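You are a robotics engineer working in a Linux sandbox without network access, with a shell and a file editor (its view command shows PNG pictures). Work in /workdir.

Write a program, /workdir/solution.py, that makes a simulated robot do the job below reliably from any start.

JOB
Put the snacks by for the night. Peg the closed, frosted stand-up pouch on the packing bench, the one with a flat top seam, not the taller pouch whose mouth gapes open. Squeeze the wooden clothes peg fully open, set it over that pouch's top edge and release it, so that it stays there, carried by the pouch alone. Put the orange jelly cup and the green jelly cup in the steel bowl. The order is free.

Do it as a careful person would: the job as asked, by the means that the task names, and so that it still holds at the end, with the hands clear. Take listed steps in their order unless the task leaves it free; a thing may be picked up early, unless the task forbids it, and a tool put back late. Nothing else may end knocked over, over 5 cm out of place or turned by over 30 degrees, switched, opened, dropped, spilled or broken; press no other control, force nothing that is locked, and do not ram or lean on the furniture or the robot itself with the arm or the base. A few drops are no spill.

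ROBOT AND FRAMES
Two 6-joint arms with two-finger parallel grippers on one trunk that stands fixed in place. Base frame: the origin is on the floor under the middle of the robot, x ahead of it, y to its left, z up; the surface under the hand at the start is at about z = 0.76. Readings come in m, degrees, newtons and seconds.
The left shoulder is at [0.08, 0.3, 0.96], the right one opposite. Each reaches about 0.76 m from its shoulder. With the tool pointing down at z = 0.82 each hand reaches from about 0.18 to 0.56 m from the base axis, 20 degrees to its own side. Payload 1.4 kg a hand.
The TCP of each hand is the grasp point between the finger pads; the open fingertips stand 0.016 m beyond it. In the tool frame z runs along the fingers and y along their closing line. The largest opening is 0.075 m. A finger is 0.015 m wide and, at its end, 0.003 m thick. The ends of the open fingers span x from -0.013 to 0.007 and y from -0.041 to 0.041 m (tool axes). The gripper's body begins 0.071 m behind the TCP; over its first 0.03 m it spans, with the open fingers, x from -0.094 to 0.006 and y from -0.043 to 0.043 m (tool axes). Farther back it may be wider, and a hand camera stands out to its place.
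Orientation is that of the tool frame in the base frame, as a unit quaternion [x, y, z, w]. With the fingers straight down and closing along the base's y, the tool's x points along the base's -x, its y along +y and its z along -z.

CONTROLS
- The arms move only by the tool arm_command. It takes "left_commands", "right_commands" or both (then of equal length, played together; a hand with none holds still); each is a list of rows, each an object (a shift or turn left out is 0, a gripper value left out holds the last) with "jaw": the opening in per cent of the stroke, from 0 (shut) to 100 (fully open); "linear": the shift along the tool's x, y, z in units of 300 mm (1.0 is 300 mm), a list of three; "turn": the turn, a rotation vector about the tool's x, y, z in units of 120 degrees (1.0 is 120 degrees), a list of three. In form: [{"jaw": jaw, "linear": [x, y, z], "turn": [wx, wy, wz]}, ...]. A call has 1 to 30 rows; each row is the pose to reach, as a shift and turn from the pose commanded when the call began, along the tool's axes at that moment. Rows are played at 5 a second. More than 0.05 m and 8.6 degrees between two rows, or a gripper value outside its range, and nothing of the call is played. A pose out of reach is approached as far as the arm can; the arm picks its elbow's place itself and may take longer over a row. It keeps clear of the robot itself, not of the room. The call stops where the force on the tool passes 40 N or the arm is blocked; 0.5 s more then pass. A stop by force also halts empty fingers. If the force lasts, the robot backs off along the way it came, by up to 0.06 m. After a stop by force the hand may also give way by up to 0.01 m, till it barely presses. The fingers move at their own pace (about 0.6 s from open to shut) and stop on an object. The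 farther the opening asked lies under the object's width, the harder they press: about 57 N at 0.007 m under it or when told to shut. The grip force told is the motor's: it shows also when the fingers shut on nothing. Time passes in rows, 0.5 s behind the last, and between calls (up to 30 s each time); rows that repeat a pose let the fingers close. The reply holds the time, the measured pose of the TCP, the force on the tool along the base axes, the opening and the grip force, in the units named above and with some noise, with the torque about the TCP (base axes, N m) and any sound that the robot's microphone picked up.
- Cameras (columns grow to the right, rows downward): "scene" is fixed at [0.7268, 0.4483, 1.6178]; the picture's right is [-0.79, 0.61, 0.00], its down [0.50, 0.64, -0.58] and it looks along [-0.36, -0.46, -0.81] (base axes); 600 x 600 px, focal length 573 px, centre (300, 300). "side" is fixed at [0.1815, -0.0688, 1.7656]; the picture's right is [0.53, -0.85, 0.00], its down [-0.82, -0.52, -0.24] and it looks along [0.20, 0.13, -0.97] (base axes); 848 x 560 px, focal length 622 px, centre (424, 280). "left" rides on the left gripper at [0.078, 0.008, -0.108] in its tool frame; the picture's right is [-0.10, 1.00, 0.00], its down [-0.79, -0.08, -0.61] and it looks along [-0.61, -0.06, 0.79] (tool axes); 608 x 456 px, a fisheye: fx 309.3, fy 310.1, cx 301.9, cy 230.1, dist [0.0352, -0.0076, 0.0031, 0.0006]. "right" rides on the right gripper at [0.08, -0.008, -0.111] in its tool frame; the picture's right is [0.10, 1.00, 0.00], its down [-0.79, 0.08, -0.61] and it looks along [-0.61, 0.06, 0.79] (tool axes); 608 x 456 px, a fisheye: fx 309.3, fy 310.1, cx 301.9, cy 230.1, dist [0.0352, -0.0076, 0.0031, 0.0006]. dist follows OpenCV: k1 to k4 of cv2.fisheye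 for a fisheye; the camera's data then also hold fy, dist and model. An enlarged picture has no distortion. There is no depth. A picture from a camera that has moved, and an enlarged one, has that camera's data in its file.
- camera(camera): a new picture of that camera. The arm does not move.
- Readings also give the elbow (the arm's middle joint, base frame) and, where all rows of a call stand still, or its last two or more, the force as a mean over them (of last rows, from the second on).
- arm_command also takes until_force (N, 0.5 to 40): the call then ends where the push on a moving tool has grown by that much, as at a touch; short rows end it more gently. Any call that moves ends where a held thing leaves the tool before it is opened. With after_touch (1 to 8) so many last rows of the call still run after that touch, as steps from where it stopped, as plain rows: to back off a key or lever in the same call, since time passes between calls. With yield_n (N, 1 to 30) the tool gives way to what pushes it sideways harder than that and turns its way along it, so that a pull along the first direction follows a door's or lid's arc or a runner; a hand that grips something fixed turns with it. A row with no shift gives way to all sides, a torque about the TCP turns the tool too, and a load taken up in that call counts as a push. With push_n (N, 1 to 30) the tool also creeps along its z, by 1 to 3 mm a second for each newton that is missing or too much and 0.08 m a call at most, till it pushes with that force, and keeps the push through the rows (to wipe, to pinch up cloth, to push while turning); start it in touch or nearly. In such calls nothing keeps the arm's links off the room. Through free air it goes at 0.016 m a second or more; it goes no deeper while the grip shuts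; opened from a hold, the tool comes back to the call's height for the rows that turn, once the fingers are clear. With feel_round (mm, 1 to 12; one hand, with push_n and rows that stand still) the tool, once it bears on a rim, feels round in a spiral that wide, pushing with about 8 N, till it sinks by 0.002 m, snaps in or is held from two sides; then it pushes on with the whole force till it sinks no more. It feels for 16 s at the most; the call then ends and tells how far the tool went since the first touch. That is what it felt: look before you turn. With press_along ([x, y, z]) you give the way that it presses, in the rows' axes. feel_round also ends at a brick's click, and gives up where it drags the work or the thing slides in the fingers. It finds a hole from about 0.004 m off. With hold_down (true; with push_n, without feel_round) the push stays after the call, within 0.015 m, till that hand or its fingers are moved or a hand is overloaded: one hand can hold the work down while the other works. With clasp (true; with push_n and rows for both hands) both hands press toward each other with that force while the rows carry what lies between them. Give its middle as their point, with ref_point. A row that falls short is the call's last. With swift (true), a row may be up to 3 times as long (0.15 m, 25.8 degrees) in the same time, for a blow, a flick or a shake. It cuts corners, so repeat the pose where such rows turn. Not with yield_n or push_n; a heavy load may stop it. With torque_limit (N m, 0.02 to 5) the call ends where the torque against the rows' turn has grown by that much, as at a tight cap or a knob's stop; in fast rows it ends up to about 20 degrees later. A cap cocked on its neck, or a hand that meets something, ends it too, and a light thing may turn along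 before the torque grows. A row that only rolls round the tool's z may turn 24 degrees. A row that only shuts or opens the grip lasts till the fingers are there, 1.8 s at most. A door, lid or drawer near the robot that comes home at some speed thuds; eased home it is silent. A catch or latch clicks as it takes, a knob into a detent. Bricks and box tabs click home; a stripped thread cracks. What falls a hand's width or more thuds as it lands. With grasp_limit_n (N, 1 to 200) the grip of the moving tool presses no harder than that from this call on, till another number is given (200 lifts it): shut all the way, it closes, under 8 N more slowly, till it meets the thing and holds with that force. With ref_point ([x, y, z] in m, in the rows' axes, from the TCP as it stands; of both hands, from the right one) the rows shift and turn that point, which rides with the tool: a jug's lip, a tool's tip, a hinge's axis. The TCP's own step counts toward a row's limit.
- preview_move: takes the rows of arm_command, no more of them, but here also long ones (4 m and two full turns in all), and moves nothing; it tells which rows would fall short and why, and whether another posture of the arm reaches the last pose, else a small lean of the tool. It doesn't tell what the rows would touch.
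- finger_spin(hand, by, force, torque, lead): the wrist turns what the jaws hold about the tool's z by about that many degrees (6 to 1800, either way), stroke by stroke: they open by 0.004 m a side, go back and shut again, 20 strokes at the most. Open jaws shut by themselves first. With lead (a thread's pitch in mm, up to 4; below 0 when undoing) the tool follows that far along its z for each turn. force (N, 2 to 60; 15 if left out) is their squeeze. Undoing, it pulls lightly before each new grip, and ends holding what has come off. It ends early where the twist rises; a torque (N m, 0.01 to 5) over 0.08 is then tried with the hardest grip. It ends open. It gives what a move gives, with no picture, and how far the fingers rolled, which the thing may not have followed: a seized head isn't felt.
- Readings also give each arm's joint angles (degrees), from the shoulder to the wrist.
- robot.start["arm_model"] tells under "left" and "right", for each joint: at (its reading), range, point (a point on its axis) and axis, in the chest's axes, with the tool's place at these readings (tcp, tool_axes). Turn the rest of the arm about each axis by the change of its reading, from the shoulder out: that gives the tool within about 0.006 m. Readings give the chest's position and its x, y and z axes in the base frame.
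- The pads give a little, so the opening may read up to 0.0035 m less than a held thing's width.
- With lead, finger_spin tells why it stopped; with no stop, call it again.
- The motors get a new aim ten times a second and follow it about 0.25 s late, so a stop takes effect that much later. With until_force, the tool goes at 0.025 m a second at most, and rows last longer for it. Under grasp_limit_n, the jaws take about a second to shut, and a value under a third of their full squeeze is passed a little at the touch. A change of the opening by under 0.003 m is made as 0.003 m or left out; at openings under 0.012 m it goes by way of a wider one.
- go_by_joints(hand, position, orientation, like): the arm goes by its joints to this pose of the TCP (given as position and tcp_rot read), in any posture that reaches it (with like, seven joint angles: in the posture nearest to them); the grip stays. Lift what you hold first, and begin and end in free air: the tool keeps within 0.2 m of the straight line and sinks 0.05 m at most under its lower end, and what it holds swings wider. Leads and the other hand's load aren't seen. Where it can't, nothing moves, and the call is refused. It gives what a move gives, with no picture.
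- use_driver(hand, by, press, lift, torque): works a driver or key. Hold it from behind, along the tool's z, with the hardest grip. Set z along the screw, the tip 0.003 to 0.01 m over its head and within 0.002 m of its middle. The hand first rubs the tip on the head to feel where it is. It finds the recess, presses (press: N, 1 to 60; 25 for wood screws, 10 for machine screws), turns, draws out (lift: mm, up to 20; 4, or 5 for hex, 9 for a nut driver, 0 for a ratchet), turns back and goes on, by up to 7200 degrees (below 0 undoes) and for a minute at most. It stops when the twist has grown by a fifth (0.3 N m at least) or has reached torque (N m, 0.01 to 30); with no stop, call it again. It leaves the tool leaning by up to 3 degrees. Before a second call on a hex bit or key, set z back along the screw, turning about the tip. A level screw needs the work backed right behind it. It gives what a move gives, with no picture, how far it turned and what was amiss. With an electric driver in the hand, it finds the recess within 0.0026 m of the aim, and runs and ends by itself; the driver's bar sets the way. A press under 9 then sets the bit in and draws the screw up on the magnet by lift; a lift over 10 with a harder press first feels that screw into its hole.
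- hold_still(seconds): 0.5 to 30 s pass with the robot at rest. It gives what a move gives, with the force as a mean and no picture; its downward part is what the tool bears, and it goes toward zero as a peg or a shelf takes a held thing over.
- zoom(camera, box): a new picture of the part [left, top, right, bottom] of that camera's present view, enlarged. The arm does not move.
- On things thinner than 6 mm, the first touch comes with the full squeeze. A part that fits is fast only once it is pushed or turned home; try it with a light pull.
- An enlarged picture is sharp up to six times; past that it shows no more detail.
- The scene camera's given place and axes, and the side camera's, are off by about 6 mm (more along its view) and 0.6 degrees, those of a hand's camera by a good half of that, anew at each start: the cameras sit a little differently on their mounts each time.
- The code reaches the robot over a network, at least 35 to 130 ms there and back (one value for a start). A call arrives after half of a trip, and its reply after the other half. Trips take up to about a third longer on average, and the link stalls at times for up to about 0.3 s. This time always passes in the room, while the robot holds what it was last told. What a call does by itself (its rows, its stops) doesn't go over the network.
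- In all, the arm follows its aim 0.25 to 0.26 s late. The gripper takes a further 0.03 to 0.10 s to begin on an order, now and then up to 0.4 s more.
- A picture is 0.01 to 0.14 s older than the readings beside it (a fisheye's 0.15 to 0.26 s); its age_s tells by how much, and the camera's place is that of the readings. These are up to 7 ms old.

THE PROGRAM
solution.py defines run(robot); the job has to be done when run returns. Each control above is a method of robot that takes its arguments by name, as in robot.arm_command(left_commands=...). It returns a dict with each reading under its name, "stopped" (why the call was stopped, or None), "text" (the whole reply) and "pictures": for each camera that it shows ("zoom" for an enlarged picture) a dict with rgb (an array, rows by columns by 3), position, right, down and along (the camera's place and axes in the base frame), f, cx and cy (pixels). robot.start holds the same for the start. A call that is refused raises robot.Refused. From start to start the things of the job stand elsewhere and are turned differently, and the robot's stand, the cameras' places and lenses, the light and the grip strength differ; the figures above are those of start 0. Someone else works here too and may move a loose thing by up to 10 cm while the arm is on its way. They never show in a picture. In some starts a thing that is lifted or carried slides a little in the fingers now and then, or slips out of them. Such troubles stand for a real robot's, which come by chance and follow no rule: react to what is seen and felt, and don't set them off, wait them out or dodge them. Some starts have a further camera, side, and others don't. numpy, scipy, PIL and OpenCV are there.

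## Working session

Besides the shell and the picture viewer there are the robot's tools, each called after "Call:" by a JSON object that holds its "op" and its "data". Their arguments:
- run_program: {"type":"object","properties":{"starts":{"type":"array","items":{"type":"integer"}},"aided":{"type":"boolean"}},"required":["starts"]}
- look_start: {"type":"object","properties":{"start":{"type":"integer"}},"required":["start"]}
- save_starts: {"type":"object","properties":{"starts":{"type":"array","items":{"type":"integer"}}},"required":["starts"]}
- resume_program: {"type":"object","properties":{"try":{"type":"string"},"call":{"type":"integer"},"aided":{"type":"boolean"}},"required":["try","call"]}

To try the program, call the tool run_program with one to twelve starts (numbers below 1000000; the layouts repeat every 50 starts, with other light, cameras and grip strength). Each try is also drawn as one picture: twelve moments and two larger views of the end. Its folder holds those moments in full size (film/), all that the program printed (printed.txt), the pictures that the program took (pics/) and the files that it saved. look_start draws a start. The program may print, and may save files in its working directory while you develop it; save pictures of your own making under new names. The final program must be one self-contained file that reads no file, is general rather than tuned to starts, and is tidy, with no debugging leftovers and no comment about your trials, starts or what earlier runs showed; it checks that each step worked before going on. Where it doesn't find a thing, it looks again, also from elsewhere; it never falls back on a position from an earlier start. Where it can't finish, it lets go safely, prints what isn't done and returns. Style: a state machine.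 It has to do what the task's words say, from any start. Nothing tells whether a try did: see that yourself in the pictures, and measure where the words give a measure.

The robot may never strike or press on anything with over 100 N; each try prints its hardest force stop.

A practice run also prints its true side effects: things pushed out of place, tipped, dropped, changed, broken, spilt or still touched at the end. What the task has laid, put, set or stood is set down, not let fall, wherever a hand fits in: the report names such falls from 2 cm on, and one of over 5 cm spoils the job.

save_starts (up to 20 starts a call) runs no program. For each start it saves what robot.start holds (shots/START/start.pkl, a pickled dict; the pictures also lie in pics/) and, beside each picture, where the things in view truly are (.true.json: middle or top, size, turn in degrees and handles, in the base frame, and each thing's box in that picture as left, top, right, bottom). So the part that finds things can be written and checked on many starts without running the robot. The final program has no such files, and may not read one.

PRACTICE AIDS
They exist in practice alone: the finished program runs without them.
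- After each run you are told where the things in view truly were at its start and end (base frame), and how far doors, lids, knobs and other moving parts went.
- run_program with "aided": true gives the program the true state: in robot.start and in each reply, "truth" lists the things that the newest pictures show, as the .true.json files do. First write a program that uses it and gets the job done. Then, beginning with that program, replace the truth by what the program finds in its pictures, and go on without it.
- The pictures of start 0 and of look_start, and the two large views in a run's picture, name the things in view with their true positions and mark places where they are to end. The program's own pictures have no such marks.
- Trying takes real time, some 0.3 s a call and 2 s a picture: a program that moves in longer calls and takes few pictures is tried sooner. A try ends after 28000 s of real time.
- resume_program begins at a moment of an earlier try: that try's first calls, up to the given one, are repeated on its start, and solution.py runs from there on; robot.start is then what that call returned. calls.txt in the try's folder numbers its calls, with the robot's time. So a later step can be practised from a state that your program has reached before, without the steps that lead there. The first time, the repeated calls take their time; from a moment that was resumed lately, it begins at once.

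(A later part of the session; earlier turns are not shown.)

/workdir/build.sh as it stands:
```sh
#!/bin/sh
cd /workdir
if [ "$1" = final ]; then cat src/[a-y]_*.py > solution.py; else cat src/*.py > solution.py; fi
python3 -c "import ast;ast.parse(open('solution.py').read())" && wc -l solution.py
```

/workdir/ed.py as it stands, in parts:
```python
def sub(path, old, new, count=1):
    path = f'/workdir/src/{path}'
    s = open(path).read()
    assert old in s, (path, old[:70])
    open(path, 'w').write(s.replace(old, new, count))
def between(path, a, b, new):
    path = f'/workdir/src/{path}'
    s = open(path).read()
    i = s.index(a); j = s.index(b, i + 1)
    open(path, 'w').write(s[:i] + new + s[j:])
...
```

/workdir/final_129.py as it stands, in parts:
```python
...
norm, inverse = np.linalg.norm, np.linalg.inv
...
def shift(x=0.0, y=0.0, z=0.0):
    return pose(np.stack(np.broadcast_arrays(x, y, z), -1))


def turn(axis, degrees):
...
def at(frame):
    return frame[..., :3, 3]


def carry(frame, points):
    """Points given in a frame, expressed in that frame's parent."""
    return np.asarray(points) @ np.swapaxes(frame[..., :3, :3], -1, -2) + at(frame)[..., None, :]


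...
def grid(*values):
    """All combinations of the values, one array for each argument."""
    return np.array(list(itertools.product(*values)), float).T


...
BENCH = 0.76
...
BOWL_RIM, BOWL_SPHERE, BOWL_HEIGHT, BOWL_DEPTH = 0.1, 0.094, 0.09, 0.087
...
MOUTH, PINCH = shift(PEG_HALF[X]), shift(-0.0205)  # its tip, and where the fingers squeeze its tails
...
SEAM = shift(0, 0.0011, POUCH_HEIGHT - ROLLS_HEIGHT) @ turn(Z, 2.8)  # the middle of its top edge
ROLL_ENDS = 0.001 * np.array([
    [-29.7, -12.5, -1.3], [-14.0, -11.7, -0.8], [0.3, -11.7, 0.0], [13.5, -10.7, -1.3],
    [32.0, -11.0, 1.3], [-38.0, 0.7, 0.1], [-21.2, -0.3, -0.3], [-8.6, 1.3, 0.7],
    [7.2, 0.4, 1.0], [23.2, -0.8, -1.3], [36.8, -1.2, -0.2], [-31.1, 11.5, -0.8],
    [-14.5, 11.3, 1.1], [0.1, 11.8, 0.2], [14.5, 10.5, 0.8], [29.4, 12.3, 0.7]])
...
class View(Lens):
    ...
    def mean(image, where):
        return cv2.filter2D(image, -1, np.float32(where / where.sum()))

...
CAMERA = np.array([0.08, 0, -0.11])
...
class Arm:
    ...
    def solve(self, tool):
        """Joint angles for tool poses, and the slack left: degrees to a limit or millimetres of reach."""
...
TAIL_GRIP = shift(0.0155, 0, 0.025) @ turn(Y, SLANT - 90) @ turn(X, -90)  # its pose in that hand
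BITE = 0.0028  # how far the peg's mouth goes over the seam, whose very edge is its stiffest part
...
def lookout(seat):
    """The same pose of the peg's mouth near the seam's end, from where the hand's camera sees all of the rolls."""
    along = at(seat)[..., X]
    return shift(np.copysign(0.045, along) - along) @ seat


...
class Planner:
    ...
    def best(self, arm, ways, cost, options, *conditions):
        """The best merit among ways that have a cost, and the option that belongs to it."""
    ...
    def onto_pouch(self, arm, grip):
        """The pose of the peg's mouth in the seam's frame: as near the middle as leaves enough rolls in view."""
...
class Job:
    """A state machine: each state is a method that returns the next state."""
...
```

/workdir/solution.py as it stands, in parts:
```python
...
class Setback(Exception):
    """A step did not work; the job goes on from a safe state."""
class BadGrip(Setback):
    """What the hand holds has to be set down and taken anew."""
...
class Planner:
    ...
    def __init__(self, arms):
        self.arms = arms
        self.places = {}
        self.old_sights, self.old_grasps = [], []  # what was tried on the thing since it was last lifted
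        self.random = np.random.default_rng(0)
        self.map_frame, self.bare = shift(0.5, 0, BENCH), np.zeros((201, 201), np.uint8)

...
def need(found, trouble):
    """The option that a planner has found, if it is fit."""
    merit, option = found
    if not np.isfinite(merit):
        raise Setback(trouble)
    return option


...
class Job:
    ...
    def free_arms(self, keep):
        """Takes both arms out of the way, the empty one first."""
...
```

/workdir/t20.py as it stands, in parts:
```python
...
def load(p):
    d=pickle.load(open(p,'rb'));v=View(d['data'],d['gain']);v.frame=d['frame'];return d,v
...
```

```bash
cd /workdir; grep -n "onto_pouch\|choose_taker" src/*.py; sed -n '/def choose_taker/,/^    def [a-z_]*(self.*$/p' src/e_job.py; sed -n '/def approach/,/def dab/p' src/e_job.py; sed -n 1,110p src/c_arm.py
```

```text
src/d_plan.py:281:    def onto_pouch(self, arm, grip):
src/e_job.py:128:            self.choose_taker()
src/e_job.py:252:        merit, self.seat = self.plan.onto_pouch(arm, arm.held.grip)
src/e_job.py:369:    def choose_taker(self):
src/e_job.py:371:        options = [(self.plan.onto_pouch(arm, TAIL_GRIP)[0] + (arm is self.taker) - self.glare(arm), arm)
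src/z_debug.py:67:_wrap(Job, 'choose_taker', lambda s, a, o: f'{s.taker.name}')
    def choose_taker(self):
        """Picks the arm that will set the peg."""
        options = [(self.plan.onto_pouch(arm, TAIL_GRIP)[0] + (arm is self.taker) - self.glare(arm), arm)
                   for arm in self.arms.values()]
        self.taker = need(max(options, key=first), 'the top of the pouch is out of reach')

    def direct_grasp(self, place):
    def approach(self):
        """Carries the peg, mouth down, to a place above the pouch."""
        arm = self.arm
        self.nudge(-self.nudged)
        self.places.pop('perch', None)
        self.pouch = self.places['pouch']
        merit, self.seat = self.plan.onto_pouch(arm, arm.held.grip)
        if not np.isfinite(merit):
            raise BadGrip('the top of the pouch is out of reach')
        tool = self.pouch @ SEAM @ lookout(self.seat) @ inverse(arm.held.grip @ MOUTH)
        self.travel(arm, shift(z=0.01) @ tool @ shift(z=-0.05))
        return self.hover

    def hover(self):
        """Squeezes the peg fully open and brings one of its jaws just above the pouch's top edge."""
        arm, afar = self.arm, lookout(self.seat)
        self.squeeze_open(arm)
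        for seat, height, reach in ((afar, 0.018, 0.03), (afar, 0.012, 0.005), (self.seat, 0.01, 0.005)):
            self.see_load(arm)
            mouth = self.see_mouth(arm, reach)
            goal = shift(0, aside(seat), height) @ seat
            arm.place(self.pouch @ SEAM @ goal @ inverse(self.pouch @ SEAM @ mouth) @ arm.tool, pace=0.3)
        return self.feel_edge

    def feel_edge(self):
        """Dabs lower and lower until that jaw lands on the top edge at the same height again and again."""
        mouth, aim = self.see_mouth(self.arm), aside(self.seat)
        across, above = at(mouth)[1:]
        aside_by, drop, heights = aim - across, above - 0.004, []
        while above > -0.009 and len(heights) < 20:
            across, above, height = self.dab(aside_by, drop)
            heights = sorted([*heights, height])
            landings = np.sum(heights < heights[0] + 0.0015)
            aside_by, drop = (aim - across) / 2, DAB_STEP * (landings < 5)
            for level in (heights[:4], heights[1:5]):
                if len(level) == 4 and np.ptp(level) < 0.0008 and level[0] < heights[0] + 0.0012 and above < 0.006:
                    self.edge = np.median(level) + JAW * abs(mouth[Y, X])
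                    self.overrun = DAB_STEP * (min(np.sum(heights < level[0] + 0.0012), 5) - 0.5)
                    self.odds = np.exp(-(SPOTS / 0.0025) ** 2)
                    return self.straddle
        raise BadGrip("the pouch's top edge is not to be felt")

    def straddle(self):
        """Dabs until the mouth rests just deep enough over the seam; each dab tells more of where that is."""
        mouth, aim = self.see_mouth(self.arm), SPOTS[self.odds.argmax()]
        aside_by, drop, misses, hits = aim - at(mouth)[Y], self.bite - self.overrun, 0, 0
        for count in range(40):
            across, _, height = self.dab(aside_by, drop)
            depth, near = self.edge - height, np.exp(-((SPOTS - across) / 0.0012) ** 2)
            if depth > 0.0007 + JAW * abs(mouth[Y, X]):
                self.odds, misses, hits = self.odds * (1 + 9 * near), 0, hits + 1
                aim, aside_by, drop = across, 0.0, max(0.8 / hits, 0.3) * (self.bite - depth)
            elif depth < -0.001:
                aside_by, drop, misses = (aim - across) / 2, 0.3 * (self.bite - depth) * (misses < 4), misses + 1
            else:
                self.odds, start = self.odds * (1 - 0.7 * near), (aim + across) / 2
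                aim = SPOTS[self.odds.argmax()]
                aside_by, drop, misses = aim - start, 0.0007 * (misses < 4), misses + 1
            if abs(depth - self.bite) < 0.0006 + 0.00001 * count:
                self.depth = self.overrun = depth
                return self.ease
        raise BadGrip('the peg does not go over the seam')

    def ease(self):
        """Lets off the squeeze until the peg's spring bears on the seam; if the arm sags meanwhile, sets it anew."""
        arm = self.arm
        empty, mouth = (2 * TAILS_SHUT + arm.width) / 3, arm.held.grip @ MOUTH
        edge = at(arm.tool @ mouth)[Z] + self.depth
        for force in EASING:
            arm.grip(0, force)
            if not BITES[0] < edge - at(arm.tool @ mouth)[Z] < BITES[1]:
                self.bite = (self.bite + BITES[0] + 0.0006) / 2
                self.squeeze_open(arm)
                self.see_load(arm)
                return self.straddle
            if arm.width > empty:
                self.squeeze_open(arm)
                raise BadGrip("the seam is not between the peg's jaws")
            if arm.squeeze > force + 10:
                raise BadGrip('the grip does not ease')
        return self.let_go

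    def let_go(self):
        """Opens the fingers and draws them back from the peg."""
        arm = self.arm
        self.places['perch'] = arm.tool @ arm.held.grip
        self.release(arm)
        arm.grip(0.045)
        self.back_off(arm, (0.03, 0), (0.02, 0.03))
        return self.check_peg

    def check_peg(self):
        """Waits a little and looks whether the pouch carries the peg."""
        arm, peg = self.arm, self.places['perch']
        self.robot.hold_still(seconds=4)
        cover = peg_cover(self.link.look(arm.name, at(peg), 0.07), peg, self.wood)
        self.back_off(arm, (0.02, 0.04), (0, 0.04), (0.03, 0))
        self.go_home(arm)
        if cover < 0.85:
            raise Setback('the peg has not stayed on the pouch')
        return self.next_task()

    def recover(self):
        """Frees the arms after a setback; mostly keeps a well held thing for another go."""
        self.setbacks += 1
        self.free_arms(keep=self.setbacks % 4 and not isinstance(self.trouble, BadGrip))
        return self.choose

    def give_up(self):
        """Sets down what is held and leaves the task undone."""
        self.free_arms(keep=False)
        self.given_up.append(self.task)
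        return self.next_task()

    # ---------------------------------------------------------- choosing

    def bowl_arm(self):
        return min(self.arms.values(), key=lambda arm: apart(arm.frames(HOME)[0], self.places['bowl']))

    def glare(self, arm):
        """The cost of relying on a hand's camera whose pictures are overexposed."""
        return 12 * max(0.82 - self.link.gains[arm.name][1], 0)

    def choose_taker(self):
        """Picks the arm that will set the peg."""
        options = [(self.plan.onto_pouch(arm, TAIL_GRIP)[0] + (arm is self.taker) - self.glare(arm), arm)
                   for arm in self.arms.values()]
        self.taker = need(max(options, key=first), 'the top of the pouch is out of reach')

    def direct_grasp(self, place):
        """The arm that can take the thing straight on to its goal, with its grasp's merit and pose."""
        if self.task in CUPS:
            return self.bowl_arm(), *self.plan.grasp(self.bowl_arm(), self.task, place)
        found = self.plan.grasp(self.taker, 'peg', place, by_tails=True) if on_its_side(place) else (-np.inf, None)
        return self.taker, *found

    def relay_pose(self, arm, grip):
        """The merit and the tool's pose of setting the thing down for the hand that takes it on."""
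        conditions = arm, self.task, grip, lambda place: self.direct_grasp(place)[1]
        by_sides = self.task == 'peg' and abs(grip[Y, Y]) > 0.7
        found = self.plan.onto_bench(*conditions, on_edge=by_sides)
        return self.plan.onto_bench(*conditions) if by_sides and not np.isfinite(found[0]) else found

    def grasp_on(self, seen):
        """The tool's pose for the chosen grip on the thing where the hand's camera sees it."""
        arm, name = self.arm, self.task
        tool = pose(at(seen @ inverse(self.grip)), (self.places[name] @ inverse(self.grip))[:3, :3])
        if self.plan.clearance(arm, arm.solve(tool)[0], arm.width, (name, 'bench')) < -0.012:
            raise Setback(f'there is no room to take the {name}')
        return tool

    def choose_grasp(self):
        """The arm and the tool's pose for taking the thing, by way of a relay if that is much easier."""
        name, place = self.task, self.places[self.task]
        arm, merit, tool = self.direct_grasp(place)
        options = [(merit + 2 + self.steps / 10, (arm, tool))]
        for arm, facing in itertools.product(self.arms.values(), (0, 180) if name == 'peg' else [0]):
            merit, tool = self.plan.grasp(arm, name, place, facing=facing)
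            if name == 'peg' and merit - 2 > options[0][0]:
                merit += max(self.relay_pose(arm, between_pads(inverse(tool) @ place))[0], -30)
            elif name == 'peg':
                continue
            options.append((merit, (arm, tool)))
        return max(options, key=first)[1]

    # ---------------------------------------------------------- finding things

    def calibrate(self, arm):
        """Corrects the place of the hand's camera by where it shows the fingertips."""
        for _ in range(4):
            view = self.link.look(arm.name, at(arm.tool @ shift(0.006, 0, 0.016)), 0.058)
            tips = find_fingertips(view, arm.tool, arm.width)
            if tips is not None:
                true, rays = tips[0], tips[1] - at(view.frame)
                rays /= norm(rays, axis=1, keepdims=True)
                across = np.eye(3) - rays[:, :, None] * rays[:, None, :]
                camera = np.linalg.solve(across.sum(0), np.einsum('kij,kj->i', across, true))
                if norm(across[0] @ (true[0] - camera)) < 0.0008 and norm(camera - at(view.frame)) < 0.016:
                    self.link.offsets[arm.name] += (camera - at(view.frame)) @ arm.tool[:3, :3]
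                    return
            arm.line(shift(-0.01, 0, 0.035) @ arm.tool)

    def locate(self, name, camera, view, around=(0.5, 0.0), half=0.42):
        """A thing's pose as one camera sees it, or None."""
        tilt, height = (3, 0.012) if camera in self.arms else (0.6, 0.002)
        doubt = (0.01, 0.01, height, tilt, tilt, 5)
        if name in CUPS:
            inside = cup_in_bowl(view, name, self.places['bowl']) if 'bowl' in self.places else None
            if inside is not None:
                return inside
            fits = (fit_any_cup(self.link.look(camera, at(guess), 0.05), name, guess, doubt)
                    for guess in rough_cups(view, name, around, half)[:3])
        elif name == 'peg':
            fits = (fit_lying_peg(self.link.look(camera, at(guess), 0.06), guess, doubt)
                    for guess in rough_pegs(view, around, half))
        elif name == 'bowl':
            fits = (fit_bowl(view, guess, doubt) for guess in rough_bowls(view, around, half))
        else:
            guesses = sorted(rough_pouches(view, around, half), key=lambda guess: norm(at(guess)[:2] - around[:2]))
            closes = ((self.link.look(camera, at(guess), 0.1), guess) for guess in guesses[:3])
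            fits = (fit_pouch(close, match_pouch(close, guess, 0.045, range(0, 360, 3)), doubt)
                    for close, guess in closes)
        return next((place for place, quality in fits if quality > 0.6 and not self.plan.on_sealer(view, place)), None)

    def note(self, name, place):
        self.places[name] = settle(name, place)

    def survey(self):
        """Looks anew, with the fixed cameras, for all that stands on the bench; what is hidden keeps its place."""
        self.nudge(-self.nudged)
        wanted = [name for name in ('bowl', 'pouch', *TASKS) if name not in self.loads()]
        for camera in self.link.fixed:
            if wanted:
                view = self.link.look(camera)
                self.plan.map_bench(view)
            for name in list(wanted):
                area = (at(self.places[name]), 0.18) if name in self.places else ()
                place = self.locate(name, camera, view, *area)
                if place is not None:
                    self.note(name, place)
                    wanted.remove(name)

    def search(self, name):
        """Looks for a thing with a hand's camera from several places, and with the fixed cameras again."""
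        points = [np.r_[spot, BENCH] for spot in LOOKOUTS]
        if name in CUPS:
            points.insert(0, at(self.places['bowl']) - BOWL_DEPTH * UP)
        for point in points:
            options = [(*self.plan.vantage(arm, point, lambda up: 3 - 3 * up[:, Z], (0.36, 0.42), ('bowl',)), arm)
                       for arm in self.arms.values() if arm.held is None]
            merit, tool, arm = max(options, key=first)
            if np.isfinite(merit):
                self.travel(arm, tool)
                self.survey()
                place = self.locate(name, arm.name, self.link.look(arm.name), point, 0.2)
                if place is not None:
                    self.note(name, place)
                self.go_home(arm)
            if name in self.places:
                return True
        return False

    def anchor(self, name, place):
        """Takes a hand camera's word for where a thing is; a small difference applies to all known places."""
        move = (at(place) - at(self.places[name])) * [1, 1, 0]
        if norm(move) < (0.03 if self.sightings else 0.06):
            self.nudge(move)
        self.note(name, place)
        self.rise = at(place)[Z] - at(self.places[name])[Z]

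    def nudge(self, move):
        self.nudged = self.nudged + move
        for name in self.places:
            self.places[name] = pose(move) @ self.places[name]

    def trim_cameras(self):
        """Corrects the fixed cameras by the mean of the differences that the hands' cameras have shown."""
        self.sightings += 1
        share = self.nudged / self.sightings
        self.nudged = self.nudged - share
        self.plan.map_frame = pose(share) @ self.plan.map_frame
        for camera in self.link.fixed:
            self.link.offsets[camera] += share

    def track(self, arm, name, reach, any_way=False):
        """The pose of a cup or the peg, seen from close by. With any_way, the peg may lie another way round."""
        known = self.places[name]
        foot, rest = footprint(name, known)
        view = self.link.look(arm.name, at(known), 0.04 + reach)
        doubt = (0.008, 0.008, 0.008, 3, 3, 4)
        if name == 'peg':
            roughs = rough_pegs(view, at(foot), 0.04 + reach)
        else:
            roughs = rough_cups(view, name, at(foot), 0.03 + reach)
        guesses = [known, shift(z=self.rise) @ known]
        guesses += [pose([*at(rough)[:2], BENCH], foot[:3, :3]) @ rest for rough in roughs[:1]]
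        fits = (fit_cup(view, name, guess, doubt) if name in CUPS else fit_lying_peg(view, guess, doubt)
                for guess in guesses)
        place, quality = max(fits, key=second)
        if any_way and quality < LIKENESS[name]:
            turned = orient_peg(view, place)
            place, quality = turned if turned[1] > LIKENESS[name] else (place, quality)
        level = footprint(name, place)[1][Z, :3] @ place[Z, :3] > 0.97
        if quality < max(LIKENESS[name] - 0.04 * self.setbacks, 0.5) or not level or apart(place, known) > reach:
            raise Setback(f'the {name} is not where it was')
        self.anchor(name, place)
        return place

    def see_load(self, arm):
        """Measures anew how the open peg sits between the fingers, where it may have slid or swung."""
        self.feel_load(arm)
        grip = between_pads(arm.held.grip @ shift((self.pinch - arm.width) / TAILS_TAPER))
        view = self.link.look(arm.name, at(arm.tool @ grip), 0.055)
        peg, quality = fit_open_peg(view, arm.tool @ grip, (0.003, 0.002, 0.001, 1, 1.2, 4))
        if quality < 0.5:
            raise BadGrip('the peg does not sit well between the fingers')
        arm.held, self.pinch, self.wood = Held('peg', inverse(arm.tool) @ peg), arm.width, jaw_tones(view, peg)
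        if norm(untwist(inverse(grip) @ arm.held.grip)[3:]) > 14:
            raise Setback('the peg has swung between the fingers')

    def see_mouth(self, arm, reach=0.0):
        """The pose of the held peg's mouth in the seam's frame; with a reach, the pouch is sought anew."""
        peg = arm.tool @ arm.held.grip
        view = self.link.look(arm.name, (at(peg) + at(self.pouch)) / 2, 0.065 + reach)
        crept, quality = fit_open_peg(view, peg, CREEP)
        if quality > 0.6:
            slide, swing = untwist(inverse(peg @ PINCH) @ crept @ PINCH)[[0, 5]]
            arm.held, peg = Held('peg', arm.held.grip @ PINCH @ shift(slide) @ turn(Z, swing) @ inverse(PINCH)), crept
        pouch, quality = self.pouch, 0.0
        if not reach:
            pouch, quality = fit_pouch(view, match_pouch(view, pouch, 0.008, [0]), (0.005, 0.005, 0.003, 0.2, 0.5, 1))
        if quality < 0.3:
            pouch, quality = seek_pouch(view, self.pouch, reach + 0.01)
            if quality < 0.4:
                raise Setback('the pouch is not where it was')
        self.pouch = pouch
        self.anchor('pouch', pouch)
        return inverse(pouch @ SEAM) @ peg @ MOUTH

    # ---------------------------------------------------------- moving and holding

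    def travel(self, arm, goal):
        """Takes the arm by a clear route to a pose or to joint angles."""
        joints = goal if goal.ndim == 1 else arm.solve(goal)[0]
        stopped = arm.follow(self.plan.route(arm, joints), 1.0 if arm.held is None else 0.7)
        if stopped:
            raise Setback(f'the {arm.name} arm stopped: {stopped}')

    def go_home(self, arm):
        if norm(arm.joints - HOME) > 4:
            self.travel(arm, HOME)

    def back_off(self, arm, *moves):
        """Makes the first of these moves (back along the fingers, up) that is within reach."""
        for back, up in moves:
            goal = shift(z=up) @ arm.tool @ shift(z=-back)
            if arm.solve(goal)[1] > 1:
                arm.line(goal, 0.3)
                return

    def free_arms(self, keep):
        """Takes both arms out of the way, the empty one first."""
        for arm in sorted(self.arms.values(), key=lambda arm: arm.held is not None):
            if arm.held is not None and not self.bears(arm):
                arm.held = None
            if arm.held is None and arm.width < 0.02:
                arm.grip(0.044)
            if self.plan.clearance(arm, arm.joints, arm.width) < 0.015:
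                passing = arm.held is None and self.loads()
                self.back_off(arm, *([(0.06, 0)] if passing else []), (0.01, 0.04), (0, 0.03), (0.04, 0))
            if arm.held is not None and arm.held.by_tails:
                arm.grip(0, SHUT_FORCE)
            if arm.held is not None and not keep:
                self.set_down(arm)
            self.go_home(arm)

    def dab(self, aside_by, drop):
# ------------------------------------------------------------------ the arms

class Setback(Exception):
    """A step did not work; the job goes on from a safe state."""


class BadGrip(Setback):
    """What the hand holds has to be set down and taken anew."""


class Askew(Exception):
    """The open peg has slid or swung between the fingers, or the pouch has turned: they have to be lined up anew."""


UPPER_ARM, FOREARM, WRIST, CRANK, HAND = 0.264, (0.245, 0.06), 0.074, 0.044, 0.1663
LIMITS = np.array([[-148, 173], [-88, 118], [2, 175], [-88, 88], [2, 178], [-118, 118]])
PLAY = np.array([0.17, 0.52, 0.24, 0.24, 0.2, 0.3])  # how far each joint stops short of its aim
HOME = np.array([-5.0, 3, 82, 78, 90, 0])
STROKE = 0.075
CAMERA = np.array([0.08, 0, -0.11])
PADS = shift(-0.001, 0, 0.011)  # where the fingers bear on a small thing
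FINGERS_DOWN = turn(Y, 180)

# Balls that cover the hand: x, y, z in the tool frame and radius. A finger's y counts from its pad.
FINGER_BALLS = 0.001 * np.array([
    (4, 2, 14, 2), (-4, 2, 14, 2), (3, 3, 4, 3.5), (-13, 3, 4, 3.5), (2, 5, -8, 5), (-23, 5, -8, 5),
    (-1, 8, -25, 8), (-22, 8, -25, 9), (-45, 8, -28, 8), (-5, 12, -45, 12), (-33, 12, -45, 13),
    (-60, 10, -42, 11), (-85, 10, -48, 10)])
BODY_BALLS = 0.001 * np.array(
    [(x, y, -84, 21) for x in (-78, -44, -10) for y in (-25, 0, 25)]
    + [(-44, 0, z, 38) for z in (-110, -150, -190, -230)]
    + [(-85, 0, -100, 25), (25, 0, -126, 16), (55, 0, -122, 16), (87, 0, -119, 28)])


def finger_balls(width):
    finger = FINGER_BALLS + [0, width / 2, 0, 0]
    return np.r_[finger, finger * [1, -1, 1, 1]]


class Arm:
    """Kinematics, body model and motion of one arm."""

    def __init__(self, link, name):
        self.link, self.name, self.side = link, name, 1 if name == 'left' else -1
        self.command, self.lead = self.tool, np.zeros(6)  # lead: how far the aim is into each joint's play
        self.held = None

    @property
    def tool(self):
        readings = self.link.readings
        rotation = Rotation.from_quat(readings[f'{self.name}_tcp_rot']).as_matrix()
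        return pose(readings[f'{self.name}_position'], rotation)

    @property
    def joints(self):
        return self.solve(self.tool)[0]

    @property
    def width(self):
        return self.link.readings[f'{self.name}_width']

    @property
    def squeeze(self):
        return self.link.readings[f'{self.name}_grasp_force']

    def frames(self, joints):
        """The frames of shoulder, elbow, wrist, knuckle and tool."""
        q, side = np.moveaxis(joints, -1, 0), self.side
        shoulder = shift(0.06, 0.3 * side, 0.96) @ turn(Z, -side * q[0]) @ shift(0.02)
        elbow = shoulder @ turn(Y, q[1]) @ shift(z=UPPER_ARM)
        wrist = elbow @ turn(Y, q[2] - 90) @ shift(FOREARM[0], 0, FOREARM[1])
        knuckle = wrist @ turn(Y, q[3]) @ shift(WRIST)
        tool = knuckle @ turn(Z, side * (q[4] - 90)) @ turn(X, -side * q[5]) @ turn(Y, 90) @ shift(CRANK, 0, HAND)
        return shoulder, elbow, wrist, knuckle, tool

    def solve(self, tool):
        """Joint angles for tool poses, and the slack left: degrees to a limit or millimetres of reach."""
        knuckle = at(tool @ shift(-CRANK, 0, -HAND)) - [0.06, 0.3 * self.side, 0.96]
        yaw = np.degrees(np.arctan2(knuckle[..., Y], knuckle[..., X]))
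        local = turn(Z, -yaw) @ tool
        pitch = np.arctan2(-local[..., Z, Z], local[..., X, Z])
        out = norm(knuckle[..., :2], axis=-1) - 0.02 - WRIST * np.cos(pitch)
        up = knuckle[..., Z] + WRIST * np.sin(pitch)
        span, fore = np.hypot(out, up), np.hypot(*FOREARM)
        bend = np.arccos(np.clip((span ** 2 - UPPER_ARM ** 2 - fore ** 2) / (2 * UPPER_ARM * fore), -1, 1))
        lift = np.degrees(np.arctan2(out, up) - np.arctan2(fore * np.sin(bend), UPPER_ARM + fore * np.cos(bend)))
        elbow = np.degrees(bend + np.arctan2(FOREARM[1], FOREARM[0]))
        swing = np.degrees(np.arcsin(np.clip(local[..., Y, Z], -1, 1)))
        rest = turn(Z, -swing) @ turn(Y, -np.degrees(pitch)) @ local @ turn(Y, -90)
        roll = np.degrees(np.arctan2(rest[..., Z, Y], rest[..., Y, Y]))
        joints = np.stack([-self.side * yaw, lift, elbow, np.degrees(pitch) + 90 - lift - elbow,
                           90 + self.side * swing, -self.side * roll], -1)
        room = np.minimum(joints - LIMITS[:, 0], LIMITS[:, 1] - joints).min(-1)
        return joints, np.minimum(room, 1000 * (UPPER_ARM + fore - span))

    def balls(self, joints, width, load=None):
        """Middles and radii of balls that cover the hand and its load, then nine for the limbs."""
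        shoulder, elbow, wrist, knuckle, tool = self.frames(joints)
        hand = np.r_[finger_balls(width), BODY_BALLS]
        if load is not None:
            hand = np.r_[hand, load.balls]
        limbs = [at(a) + (at(b) - at(a)) * share for a, b in ((shoulder, elbow), (elbow, wrist))
                 for share in (0.25, 0.5, 0.75, 1)] + [at(knuckle @ shift(z=0.065))]
        radii = np.r_[hand[:, 3] + 0.04 * norm(hand[:, :3], axis=1), np.full(len(limbs), 0.055)]
        return np.concatenate([carry(tool, hand[:, :3]), np.stack(limbs, -2)], -2), radii

    def play(self, poses, jaw=None, **options):
        """Sends the poses as rows. Returns why the robot stopped, or None."""
        for begin in range(0, len(poses), 30):
            steps = [untwist(inverse(self.command) @ target) for target in poses[begin:begin + 30]]
```

```bash
cd /workdir; cat > t90.py <<'EOF'
import pickle, glob, numpy as np, time
import final_129 as S
from final_129 import *
st = pickle.load(open(sorted(glob.glob('shots/*/start.pkl'))[0],'rb'))
class R:
    start = st
    class Refused(Exception): pass
job = Job(R())
plan = job.plan
def opts(arm, grip, skews, tips, leans, alongs):
    flip, along, skew, tip, lean = grid((0, 180), alongs, skews, tips, leans)
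    seats = turn(Z, flip) @ shift(-along) @ turn(Z, 90 + skew) @ turn(Y, 90 + tip) @ turn(Z, lean)
    tools, afar = plan.places['pouch'] @ SEAM @ np.array([seats, lookout(seats)]) @ inverse(grip @ MOUTH)
    ways = np.stack([shift(z=-BITE) @ tools, shift(z=0.02) @ tools, shift(z=0.01) @ afar @ shift(z=-0.05)], 1)
    j, slack = arm.solve(ways)
    return np.c_[flip, along, skew, tip, lean], j, slack
print('SEAM', SEAM.round(3))
for arm in job.arms.values():
    print(arm.name)
plan.places['pouch'] = shift(0.643, 0.122, 0.92 - at(SEAM)[Z]) @ turn(Z, 87)
plan.places['bowl'] = shift(0.677,-0.125,0.76+BOWL_DEPTH+0.005)
print(plan.places['pouch'].round(3), BENCH)
for arm in job.arms.values():
    print(arm.name, plan.onto_pouch(arm, TAIL_GRIP)[0])
    for name, a in (('now', ((-3,0,3), range(-12,13,3), range(-8,9,4), np.linspace(0.015,0.045,5))),
                    ('tip', ((-3,0,3), range(-24,25,3), range(-8,9,4), np.linspace(0.015,0.045,5))),
                    ('skew', ((-9,0,9), range(-12,13,3), range(-8,9,4), np.linspace(0.015,0.045,5))),
                    ('lean', ((-3,0,3), range(-12,13,3), range(-16,17,4), np.linspace(0.015,0.045,5)))):
        o, j, s = opts(arm, TAIL_GRIP, *a)
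        for fl in (0,180):
            m = np.where(o[:,0]==fl, s.min(1), -999); k = m.argmax()
            print(' ', name, o[k].round(3), s[k].round(1), j[k,0].round(0), j[k,2].round(0))
EOF
python3 t90.py; grep -n "^SEAM\|^MOUTH\|^BENCH\|def settle" -A3 src/*.py | head -40; grep -rhao "green wafer roll pouch" runs/129_start41/*.txt | head -1
```

```text
SEAM [[ 0.999 -0.049  0.     0.   ]
 [ 0.049  0.999  0.     0.001]
 [ 0.     0.     1.     0.055]
 [ 0.     0.     0.     1.   ]]
left
right
[[ 0.052 -0.999  0.     0.643]
 [ 0.999  0.052  0.     0.122]
 [ 0.     0.     1.     0.866]
 [ 0.     0.     0.     1.   ]] 0.76
left -inf
  now [ 0.     0.015 -3.    12.     8.   ] [-141.4 -149.5 -189.6] [ 29.  70.  14. 117. 140. 132.] [ 35.  68.  14. 125. 137. 140.]
  now [ 1.8e+02  1.5e-02  3.0e+00 -1.2e+01  4.0e+00] [-18.4 -27.9 -41.3] [  5.  66.  14.  78.  36. -78.] [ -3.  62.  14.  92.  34. -91.]
  tip [ 0.0e+00  1.5e-02 -3.0e+00  2.4e+01  8.0e+00] [ -97.1 -105.3 -144.5] [ 31.  70.  14. 111. 144. 137.] [ 37.  68.  14. 121. 142. 147.]
  tip [ 1.8e+02  1.5e-02  3.0e+00 -2.4e+01  8.0e+00] [34.5 24.6 20.9] [  7.  45.  56.  46.  43. -77.] [ -1.  44.  46.  64.  39. -88.]
  skew [ 0.     0.015 -9.    12.     8.   ] [-122.9 -131.2 -169.5] [ 29.  69.  14. 111. 142. 123.] [ 35.  67.  14. 120. 140. 132.]
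  skew [ 1.8e+02  1.5e-02  9.0e+00 -1.2e+01 -8.0e+00] [19.  10.4 -8.8] [  1.  54.  45.  49.  26. -67.] [ -7.  65.  14.  85.  22. -86.]
  lean [ 0.0e+00  1.5e-02 -3.0e+00  1.2e+01  1.6e+01] [-122.4 -131.3 -168.5] [ 27.  68.  14. 110. 134. 123.] [ 33.  65.  14. 117. 133. 131.]
  lean [ 1.8e+02  1.5e-02  3.0e+00 -1.2e+01  4.0e+00] [-18.4 -27.9 -41.3] [  5.  66.  14.  78.  36. -78.] [ -3.  62.  14.  92.  34. -91.]
right -inf
  now [ 0.     0.045 -3.    12.    -8.   ] [-12.8 -20.2  -7.1] [ 22.  72.  14.  42.  36. -45.] [ 18.  68.  14.  50.  33. -50.]
  now [ 1.8e+02  1.5e-02  3.0e+00 -1.2e+01  8.0e+00] [-298.7 -305.  -356.1] [ 45.  75.  14. 128. 132. 153.] [ 49.  73.  14. 132. 129. 157.]
  tip [ 0.     0.045 -3.    24.    -8.   ] [24.6 17.4 35.1] [ 24.  56.  49.  17.  41. -51.] [ 19.  47.  57.  20.  37. -54.]
  tip [ 1.8e+02  1.5e-02  3.0e+00 -2.4e+01  8.0e+00] [-265.7 -271.9 -321.2] [ 48.  75.  14. 125. 137. 162.] [ 52.  73.  14. 130. 135. 167.]
  skew [ 0.     0.045 -9.    12.    -8.   ] [ 4.8 -2.6 16.6] [ 23.  65.  29.  29.  42. -39.] [ 19.  53.  43.  29.  39. -42.]
  skew [ 1.8e+02  1.5e-02  9.0e+00 -1.2e+01  8.0e+00] [-283.8 -290.3 -339.2] [ 46.  74.  14. 124. 135. 146.] [ 50.  73.  14. 129. 133. 151.]
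  lean [  0.      0.045  -3.     12.    -16.   ] [ 6.8  0.5 14.4] [ 20.  66.  32.  20.  29. -38.] [ 16.  58.  41.  24.  25. -43.]
  lean [ 1.8e+02  1.5e-02  3.0e+00 -1.2e+01  1.6e+01] [-273.  -280.  -328.3] [ 44.  73.  14. 119. 128. 145.] [ 48.  71.  14. 124. 127. 150.]
src/a_geometry.py:80:BENCH = 0.76
src/a_geometry.py-81-
src/a_geometry.py-82-# Jelly cup: stands on its flange. Origin in the middle of the flange.
src/a_geometry.py-83-CUPS = ('green cup', 'orange cup')
--
src/a_geometry.py:93:MOUTH, PINCH = shift(PEG_HALF[X]), shift(-0.0205)  # its tip, and where the fingers squeeze its tails
src/a_geometry.py-94-
src/a_geometry.py-95-# Closed pouch: origin amid the upper ends of its wafer rolls, x along the seam.
src/a_geometry.py-96-ROLLS_HEIGHT, POUCH_HEIGHT = 0.1045, 0.159
src/a_geometry.py:97:SEAM = shift(0, 0.0011, POUCH_HEIGHT - ROLLS_HEIGHT) @ turn(Z, 2.8)  # the middle of its top edge
src/a_geometry.py-98-ROLL_ENDS = 0.001 * np.array([
src/a_geometry.py-99-    [-29.7, -12.5, -1.3], [-14.0, -11.7, -0.8], [0.3, -11.7, 0.0], [13.5, -10.7, -1.3],
src/a_geometry.py-100-    [32.0, -11.0, 1.3], [-38.0, 0.7, 0.1], [-21.2, -0.3, -0.3], [-8.6, 1.3, 0.7],
--
src/a_geometry.py:123:def settle(name, place):
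src/a_geometry.py-124-    """The nearest pose in which a thing rests on the bench."""
src/a_geometry.py-125-    foot, rest = footprint(name, place)
src/a_geometry.py-126-    return foot @ rest
--
src/b_vision.py:12:BENCH_BLUE = np.array([0.59, 1.0, 1.26])
src/b_vision.py-13-
src/b_vision.py-14-
src/b_vision.py-15-class Lens:
```

```bash
cd /workdir; cat > t91.py <<'EOF'
import pickle, glob, numpy as np, time, json
from final_129 import *
st = pickle.load(open(sorted(glob.glob('shots/*/start.pkl'))[0],'rb'))
class R:
    start = st
    class Refused(Exception): pass
job = Job(R())
plan = job.plan
def onto(arm, grip, lee):
    flip, along, skew, tip, lean = grid((0, 180), np.linspace(0.015, 0.045, 5), lee * np.array((-3, 0, 3)) * lee,
                                        lee * np.arange(-12, 13, 3), lee * np.arange(-8, 9, 4))
    seats = turn(Z, flip) @ shift(-along) @ turn(Z, 90 + skew) @ turn(Y, 90 + tip) @ turn(Z, lean)
    tools, afar = plan.places['pouch'] @ SEAM @ np.array([seats, lookout(seats)]) @ inverse(grip @ MOUTH)
    ways = np.stack([shift(z=-BITE) @ tools, shift(z=0.02) @ tools, shift(z=0.01) @ afar @ shift(z=-0.05)], 1)
    ends = carry(inverse(shift(z=0.005) @ tools) @ plan.places['pouch'], ROLL_ENDS) - CAMERA
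    unseen = np.mean(ends[..., X] > 0.05 * ends[..., Z], -1)
    cost = (along / 0.025 + 8 * np.maximum(unseen - 0.35, 0) + abs(lean) / 6
            + abs(skew) / 4 + abs(tip) / 10 + (tip / 10) ** 2)
    return plan.best(arm, ways, cost, np.c_[flip, along, skew, tip, lean, unseen, arm.solve(ways)[1]], 0.045, ('peg', 'arm', 'load'), 0.002, 0.02)
np.set_printoptions(suppress=True, precision=3, linewidth=200)
for x, y, yaw in ((0.643, 0.122, 87), (0.655, 0.122, 87), (0.67, 0.1, 90), (0.67,0.12,80), (0.67, 0.12, 100)):
    plan.places['pouch'] = shift(x, y, 0.866) @ turn(Z, yaw)
    print(x, y, yaw)
    for lee in (1, 1.15, 1.3, 1.5, 1.75, 2):
        print('  ', lee, [(arm.name, round(float(m), 1), o) for arm in job.arms.values() for m, o in [onto(arm, TAIL_GRIP, lee)] if np.isfinite(m)])
rng = np.random.default_rng(0)
res = []
for _ in range(150):
    plan.places['pouch'] = shift(rng.uniform(0.45, 0.68), rng.uniform(0, 0.2), 0.866) @ turn(Z, rng.uniform(0, 360))
    res.append(next((lee for lee in (1, 1.15, 1.3, 1.5, 1.75, 2) if any(np.isfinite(onto(a, TAIL_GRIP, lee)[0]) for a in job.arms.values())), 9))
print(np.unique(res, return_counts=True))
EOF
timeout 200 python3 t91.py; sed -n '/def dab/,/def release/p' src/e_job.py; grep -n "PEG_HALF =" src/*.py
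```

```text
0.643 0.122 87
   1 []
   1.15 []
   1.3 [('right', -10.0, array([  0.   ,   0.045,  -5.07 ,  15.6  , -10.4  ,   0.312,  10.122,   3.041,  20.352]))]
   1.5 [('left', -8.6, array([180.   ,   0.022,   6.75 , -18.   ,   0.   ,   0.312,  24.249,  14.788,   5.767])), ('right', -9.6, array([  0.   ,   0.045,  -6.75 ,  13.5  , -12.   ,   0.312,  13.098,   6.223,  24.598]))]
   1.75 [('left', -8.4, array([180.   ,   0.022,   9.188, -15.75 ,   0.   ,   0.375,  23.787,  14.283,   6.924])), ('right', -10.2, array([  0.   ,   0.037,  -9.188,  10.5  , -14.   ,   0.5  ,  15.376,   8.845,  31.214]))]
   2 [('left', -9.1, array([180.   ,   0.022,  12.   , -18.   ,   0.   ,   0.375,  35.634,  33.518,  31.024])), ('right', -9.9, array([  0.   ,   0.045, -12.   ,  12.   ,  -8.   ,   0.312,  12.275,   4.811,  26.827]))]
0.655 0.122 87
   1 []
   1.15 []
   1.3 []
   1.5 [('right', -11.4, array([  0.   ,   0.045,  -6.75 ,  18.   , -12.   ,   0.312,  14.297,   7.628,  27.722]))]
   1.75 [('left', -9.7, array([180.   ,   0.022,   9.188, -21.   ,   0.   ,   0.312,  34.242,  25.589,  21.925])), ('right', -10.9, array([  0.   ,   0.045,  -9.188,  15.75 , -14.   ,   0.312,  19.713,  13.318,  32.611]))]
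   2 [('left', -9.1, array([180.   ,   0.022,  12.   , -18.   ,   0.   ,   0.375,  31.995,  22.621,  20.617])), ('right', -11.3, array([  0.   ,   0.045, -12.   ,   6.   , -16.   ,   0.562,  10.053,   3.929,  25.763]))]
0.67 0.1 90
   1 []
   1.15 []
   1.3 []
   1.5 [('left', -8.8, array([180.   ,   0.022,   6.75 , -18.   ,   0.   ,   0.312,  12.939,   3.901,   4.205]))]
   1.75 [('left', -9.3, array([180.   ,   0.03 ,   9.188, -15.75 ,  -7.   ,   0.375,  23.172,  14.769,  12.944])), ('right', -13.7, array([  0.   ,   0.045,  -9.188,  21.   , -14.   ,   0.312,  14.829,   8.586,  26.977]))]
   2 [('left', -9.0, array([180.   ,   0.037,  12.   , -12.   ,  -8.   ,   0.375,  22.202,  13.857,  14.086])), ('right', -13.1, array([  0.   ,   0.045, -12.   ,  18.   , -16.   ,   0.375,  19.302,  13.334,  28.783]))]
0.67 0.12 80
   1 []
   1.15 []
   1.3 []
   1.5 [('right', -9.6, array([  0.   ,   0.045,  -6.75 ,  13.5  , -12.   ,   0.312,  12.869,   6.209,  31.046]))]
   1.75 [('right', -10.3, array([  0.   ,   0.037,  -9.188,  10.5  , -14.   ,   0.5  ,  14.042,   7.717,  37.495]))]
   2 [('right', -10.4, array([  0.   ,   0.045, -12.   ,   6.   , -16.   ,   0.562,  20.799,  14.735,  38.485]))]
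0.67 0.12 100
   1 [('left', -5.8, array([180.   ,   0.03 ,   3.   , -12.   ,   0.   ,   0.312,  12.876,   3.602,   6.864]))]
   1.15 [('left', -5.8, array([180.   ,   0.022,   3.967, -13.8  ,   0.   ,   0.375,  21.969,  12.705,  19.274]))]
   1.3 [('left', -5.7, array([180.   ,   0.022,   5.07 , -11.7  ,   0.   ,   0.375,  17.228,   7.969,  14.387]))]
   1.5 [('left', -5.8, array([180.   ,   0.03 ,   6.75 ,  -9.   ,   0.   ,   0.312,  13.261,   3.968,   9.386]))]
   1.75 [('left', -5.8, array([180.   ,   0.03 ,   9.188, -10.5  ,   0.   ,   0.312,  26.148,  16.789,  25.754]))]
   2 [('left', -5.9, array([180.   ,   0.022,  12.   ,  -6.   ,   0.   ,   0.375,  16.81 ,   7.537,  17.728]))]
(array([1.  , 1.15, 1.3 , 1.5 , 2.  ]), array([142,   4,   2,   1,   1]))
    def dab(self, aside_by, drop):
        """One stroke of the peg, that much farther across the seam and lower than the last.

        Returns where its mouth is then seen, across and above the seam, and its height by the readings.
        """
        arm = self.arm
        stopped = arm.stroke(arm.held.grip @ MOUTH, (self.pouch @ SEAM)[:3, Y] * [1, 1, 0], aside_by, drop)
        if stopped:
            raise Setback(f'the {arm.name} arm stopped: {stopped}')
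        mouth = self.see_mouth(arm)
        if abs(arm.width - self.pinch) > 0.00055 or (abs(mouth - self.seat)[[Y, X], [Y, X]] > (0.09, 0.22)).any():
            self.back_off(arm, (0, 0.03))
            raise Askew
        return *at(mouth)[1:], at(self.pouch @ SEAM @ mouth)[Z]

    def loads(self):
        return [arm.held.name for arm in self.arms.values() if arm.held is not None]

    def bears(self, arm):
        least, most = GRIP_WIDTH[arm.held.name]
        return least < arm.width < most

    def feel_load(self, arm):
        if not self.bears(arm):
            raise Setback(f'the {arm.held.name} is not in the {arm.name} hand')

    def squeeze_open(self, arm):
        """Squeezes the peg's tails with all force, then just enough to keep it fully open."""
        arm.grip(0, OPEN_FORCE)
        width = arm.grip(0)
        arm.grip(0, OPEN_FORCE)
        self.feel_load(arm)
        if not TAILS_OPEN[0] < width < TAILS_OPEN[1]:
            raise BadGrip('the peg is not held so that it opens well')

    def release(self, arm):
src/a_geometry.py:91:PEG_HALF = np.array([0.036, 0.005, 0.006])
```

```bash
cd /workdir; sed -n 110,200p src/c_arm.py; cat ed.py | head -30
```

```text
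            steps = [untwist(inverse(self.command) @ target) for target in poses[begin:begin + 30]]
            rows = [{'linear': list(step[:3] / 0.3), 'turn': list(step[3:] / 120)} for step in steps]
            if jaw is not None:
                rows[0]['jaw'] = jaw
            stopped = self.link.move(**{f'{self.name}_commands': rows}, **options)
            if stopped:
                self.command, self.lead = self.tool, np.zeros(6)
                return stopped
            aims = np.array([self.command, *poses[begin:begin + 30]])
            for change in np.diff(self.solve(aims)[0], axis=0):
                self.lead = np.clip(self.lead + change, -PLAY, PLAY)
            self.command = aims[-1]
        return None

    def follow(self, stations, pace=1.0, **options):
        """Goes through the joint positions, easing in and out. Returns why it stopped, or None."""
        path = through([self.solve(self.command)[0], *stations], 40)
        tools = self.frames(path)[-1]
        steps = np.array([untwist(step) for step in inverse(tools[:-1]) @ tools[1:]])
        rows = np.maximum(norm(steps[:, :3], axis=1) / 0.03, norm(steps[:, 3:], axis=1) / 5.2) / pace
        clock = np.r_[0, np.cumsum(rows + 1e-9)]
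        count = int(clock[-1]) + 1
        times = clock[-1] * (1 - np.cos(np.pi * np.r_[1:count + 1, count] / count)) / 2
        joints = np.stack([np.interp(times, clock, angle) for angle in path.T], -1)
        return self.play(self.frames(joints)[-1], **options)

    def advance(self, changes, pace=0.5, **options):
        """Turns the joints by a series of changes, aiming farther by the play of those that reverse."""
        aims, lead = [self.solve(self.command)[0]], self.lead
        for change in changes:
            slack = np.where(abs(change) > 0.005, np.sign(change) * PLAY - lead, 0)
            aims += [aims[-1] + slack, aims[-1] + slack + change]
            lead = lead + slack
        return self.follow(aims[1:], pace, **options)

    def line(self, goal, pace=0.5, **options):
        """Goes straight to a pose."""
        start = self.tool
        step = untwist(inverse(start) @ goal)
        count = int(norm(step[:3]) / 0.015) + 1
        path, slack = self.solve(np.array([start @ twist(step * k / count) for k in range(count + 1)]))
        if slack[-1] < 0:
            raise Setback(f'the {self.name} arm cannot reach')
        return self.advance(np.diff(path, axis=0) * (np.ptp(path, axis=0) > 0.07), pace, **options)

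    def stroke(self, point, direction, distance, drop):
        """Lifts a point of the tool and brings it down again, a distance aside and a drop lower.

        The shoulder alone does the lifting, so that a blocked stroke pushes only downward.
        All joints arrive from the same side each time, so that friction spoils the stroke least.
        """
        aim, movers = self.solve(self.command)[0], np.eye(6)[[0, 1, 3]]
        spots = at(self.frames(np.r_[[aim], aim + 0.1 * movers])[-1] @ point)
        level = direction @ inverse(spots[1:] - spots[0]) @ movers * 0.1 * (abs(distance) > 0.0004)
        rise = 0.1 * movers[1] / (spots[2] - spots[0])[Z]
        goal, up = aim + distance * level - drop * rise + (PLAY - self.lead) * movers[1], 0.025 * rise
        stations = [aim, aim + up, goal + up + 0.006 * level, goal + up, goal + up / 2, goal]
        return self.play(self.frames(through(stations, 5)[1:])[-1])

    def place(self, goal, within=0.0025, pace=0.5):
        """Goes straight to a pose and corrects until the readings agree, or something bears the tool."""
        above = np.inf
        for _ in range(5):
            error = untwist(inverse(self.tool) @ goal)
            above, before = (at(self.tool) - at(goal))[Z], above
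            if norm(error[:3]) < within and norm(error[3:]) < 1.5 or 0.004 < 0.85 * before < above:
                return
            stopped = self.line(goal, pace)
            if stopped:
                raise Setback(f'the {self.name} arm stopped: {stopped}')

    def grip(self, width, force=200):
        self.play([self.command] * 3, 100 * width / STROKE, grasp_limit_n=force)
        return self.width


def through(stations, count):
    """Evenly spaced joint positions along a chain of stations."""
    legs = [np.linspace(a, b, count, endpoint=False) for a, b in zip(stations, stations[1:])]
    return np.concatenate([*legs, stations[-1:]])


class Link:
    """The robot's latest readings, and its cameras with their corrections."""

    def __init__(self, robot):
        self.robot, self.readings = robot, robot.start
        self.arms = {name: Arm(self, name) for name in ('left', 'right')}
        pictures = robot.start['pictures']
        self.fixed = [name for name in ('side', 'scene') if name in pictures]
        self.gains = {name: white_balance(picture) for name, picture in pictures.items()}
def sub(path, old, new, count=1):
    path = f'/workdir/src/{path}'
    s = open(path).read()
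    assert old in s, (path, old[:70])
    open(path, 'w').write(s.replace(old, new, count))
def between(path, a, b, new):
    path = f'/workdir/src/{path}'
    s = open(path).read()
    i = s.index(a); j = s.index(b, i + 1)
    open(path, 'w').write(s[:i] + new + s[j:])
A, B, C, D, E, G = 'a_geometry.py', 'b_vision.py', 'c_arm.py', 'd_plan.py', 'e_job.py', 'z_debug.py'
```

```bash
cd /workdir; cp -r src src_old7; cat > p1.py <<'EOF'
from ed import *
sub(C, '''class Askew(Exception):''', '''class TooFar(Setback):
    """A pose is beyond the arm's reach."""


class Askew(Exception):''')
sub(C, "raise Setback(f'the {self.name} arm cannot reach')", "raise TooFar(f'the {self.name} arm cannot reach')")
sub(D, "        self.random = np.random.default_rng(0)\n",
    "        self.far_pouch = False  # whether the peg has to come at a slant to reach the pouch\n        self.random = np.random.default_rng(0)\n")
between(D, "        flip, along, skew, tip, lean = grid(", "        seats = ",
'''        limits = (9, 21, 12) if self.far_pouch else (3, 12, 8)
        angles = (range(-most, most + 1, step) for most, step in zip(limits, (3, 3, 4)))
        flip, along, skew, tip, lean = grid((0, 180), np.linspace(0.015, 0.045, 5), *angles)
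''')
sub(D, '''                + abs(skew) / 4 + abs(tip) / 10 + (tip / 10) ** 2)
''', '''                + abs(skew) / 4 + abs(tip) / 10 + (tip / 10) ** 2)
        if self.far_pouch:
            cost += np.maximum(16 - arm.solve(ways)[1], 0).mean(1) / 2.5
''')
sub(E, "            raise BadGrip('the top of the pouch is out of reach')",
    "            raise TooFar('the top of the pouch is out of reach')")
sub(E, '''        self.taker = need(max(options, key=first), 'the top of the pouch is out of reach')
''', '''        merit, self.taker = max(options, key=first)
        if not np.isfinite(merit):
            self.plan.far_pouch = True
            raise TooFar('the top of the pouch is out of reach')
''')
sub(E, '''        self.setbacks += 1
        self.free_arms(keep''', '''        self.setbacks += 1
        if isinstance(self.trouble, TooFar) and self.arm is not None and self.arm.held and self.arm.held.by_tails:
            self.plan.far_pouch = True
        self.free_arms(keep''')
EOF
python3 p1.py; ./build.sh final; python3 lint.py | grep -v "no doc"; cp solution.py final_130.py
cat > t92.py <<'EOF'
import pickle, glob, numpy as np, time
from final_130 import *
import final_129 as old
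st = pickle.load(open(sorted(glob.glob('shots/*/start.pkl'))[0],'rb'))
class R:
    start = st
    class Refused(Exception): pass
job, job0 = Job(R()), old.Job(R())
plan = job.plan
np.set_printoptions(suppress=True, precision=3, linewidth=200)
for x, y, yaw in ((0.643, 0.122, 87), (0.655, 0.122, 87), (0.635,0.122,84), (0.67, 0.1, 90), (0.67,0.12,80), (0.67, 0.12, 100), (0.55,0.1,30)):
    plan.places['pouch'] = job0.places['pouch'] = shift(x, y, 0.866) @ turn(Z, yaw)
    for arm in job.arms.values():
        plan.far_pouch = False
        a, b = plan.onto_pouch(arm, TAIL_GRIP)[0], job0.plan.onto_pouch(job0.arms[arm.name], TAIL_GRIP)[0]
        assert a == b
        plan.far_pouch = True
        t = time.time(); m, s = plan.onto_pouch(arm, TAIL_GRIP)
        if s is not None:
            tool = plan.places['pouch'] @ SEAM @ s @ inverse(TAIL_GRIP @ MOUTH)
            print(x, y, yaw, arm.name, round(a,1), round(m,1), 'along', at(s)[X].round(3), 'tip/lean/skew', np.degrees(np.arcsin([s[Y,X], s[X,X], s[Y,Y]])).round(0), arm.solve(tool)[1].round(0), round(time.time()-t,2))
EOF
python3 t92.py
```

```text
1806 solution.py
[]
undefined set()
0.643 0.122 87 left -inf -8.5 along 0.022 tip/lean/skew [-18.   3.   9.] 32.0 0.08
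0.643 0.122 87 right -inf -9.9 along -0.045 tip/lean/skew [-16.  10.   6.] 23.0 0.08
0.655 0.122 87 left -inf -9.7 along 0.022 tip/lean/skew [-21.   3.   9.] 33.0 0.09
0.655 0.122 87 right -inf -11.8 along -0.045 tip/lean/skew [-19.   9.   5.] 20.0 0.07
0.635 0.122 84 left -inf -9.7 along 0.022 tip/lean/skew [-21.   3.   9.] 32.0 0.09
0.635 0.122 84 right -inf -7.9 along -0.045 tip/lean/skew [-13.  11.   3.] 24.0 0.09
0.67 0.1 90 left -inf -9.2 along 0.03 tip/lean/skew [-18.  -1.   8.] 25.0 0.08
0.67 0.1 90 right -inf -16.0 along -0.045 tip/lean/skew [-22.   9.   5.] 10.0 0.07
0.67 0.12 80 right -inf -10.2 along -0.045 tip/lean/skew [-16.  10.   6.] 21.0 0.08
0.67 0.12 100 left -5.8 -6.0 along 0.03 tip/lean/skew [-15.   1.   3.] 24.0 0.09
0.55 0.1 30 left -1.2 -1.2 along -0.03 tip/lean/skew [0. 0. 0.] 32.0 0.1
0.55 0.1 30 right -1.2 -1.2 along -0.03 tip/lean/skew [0. 0. 0.] 80.0 0.09
```

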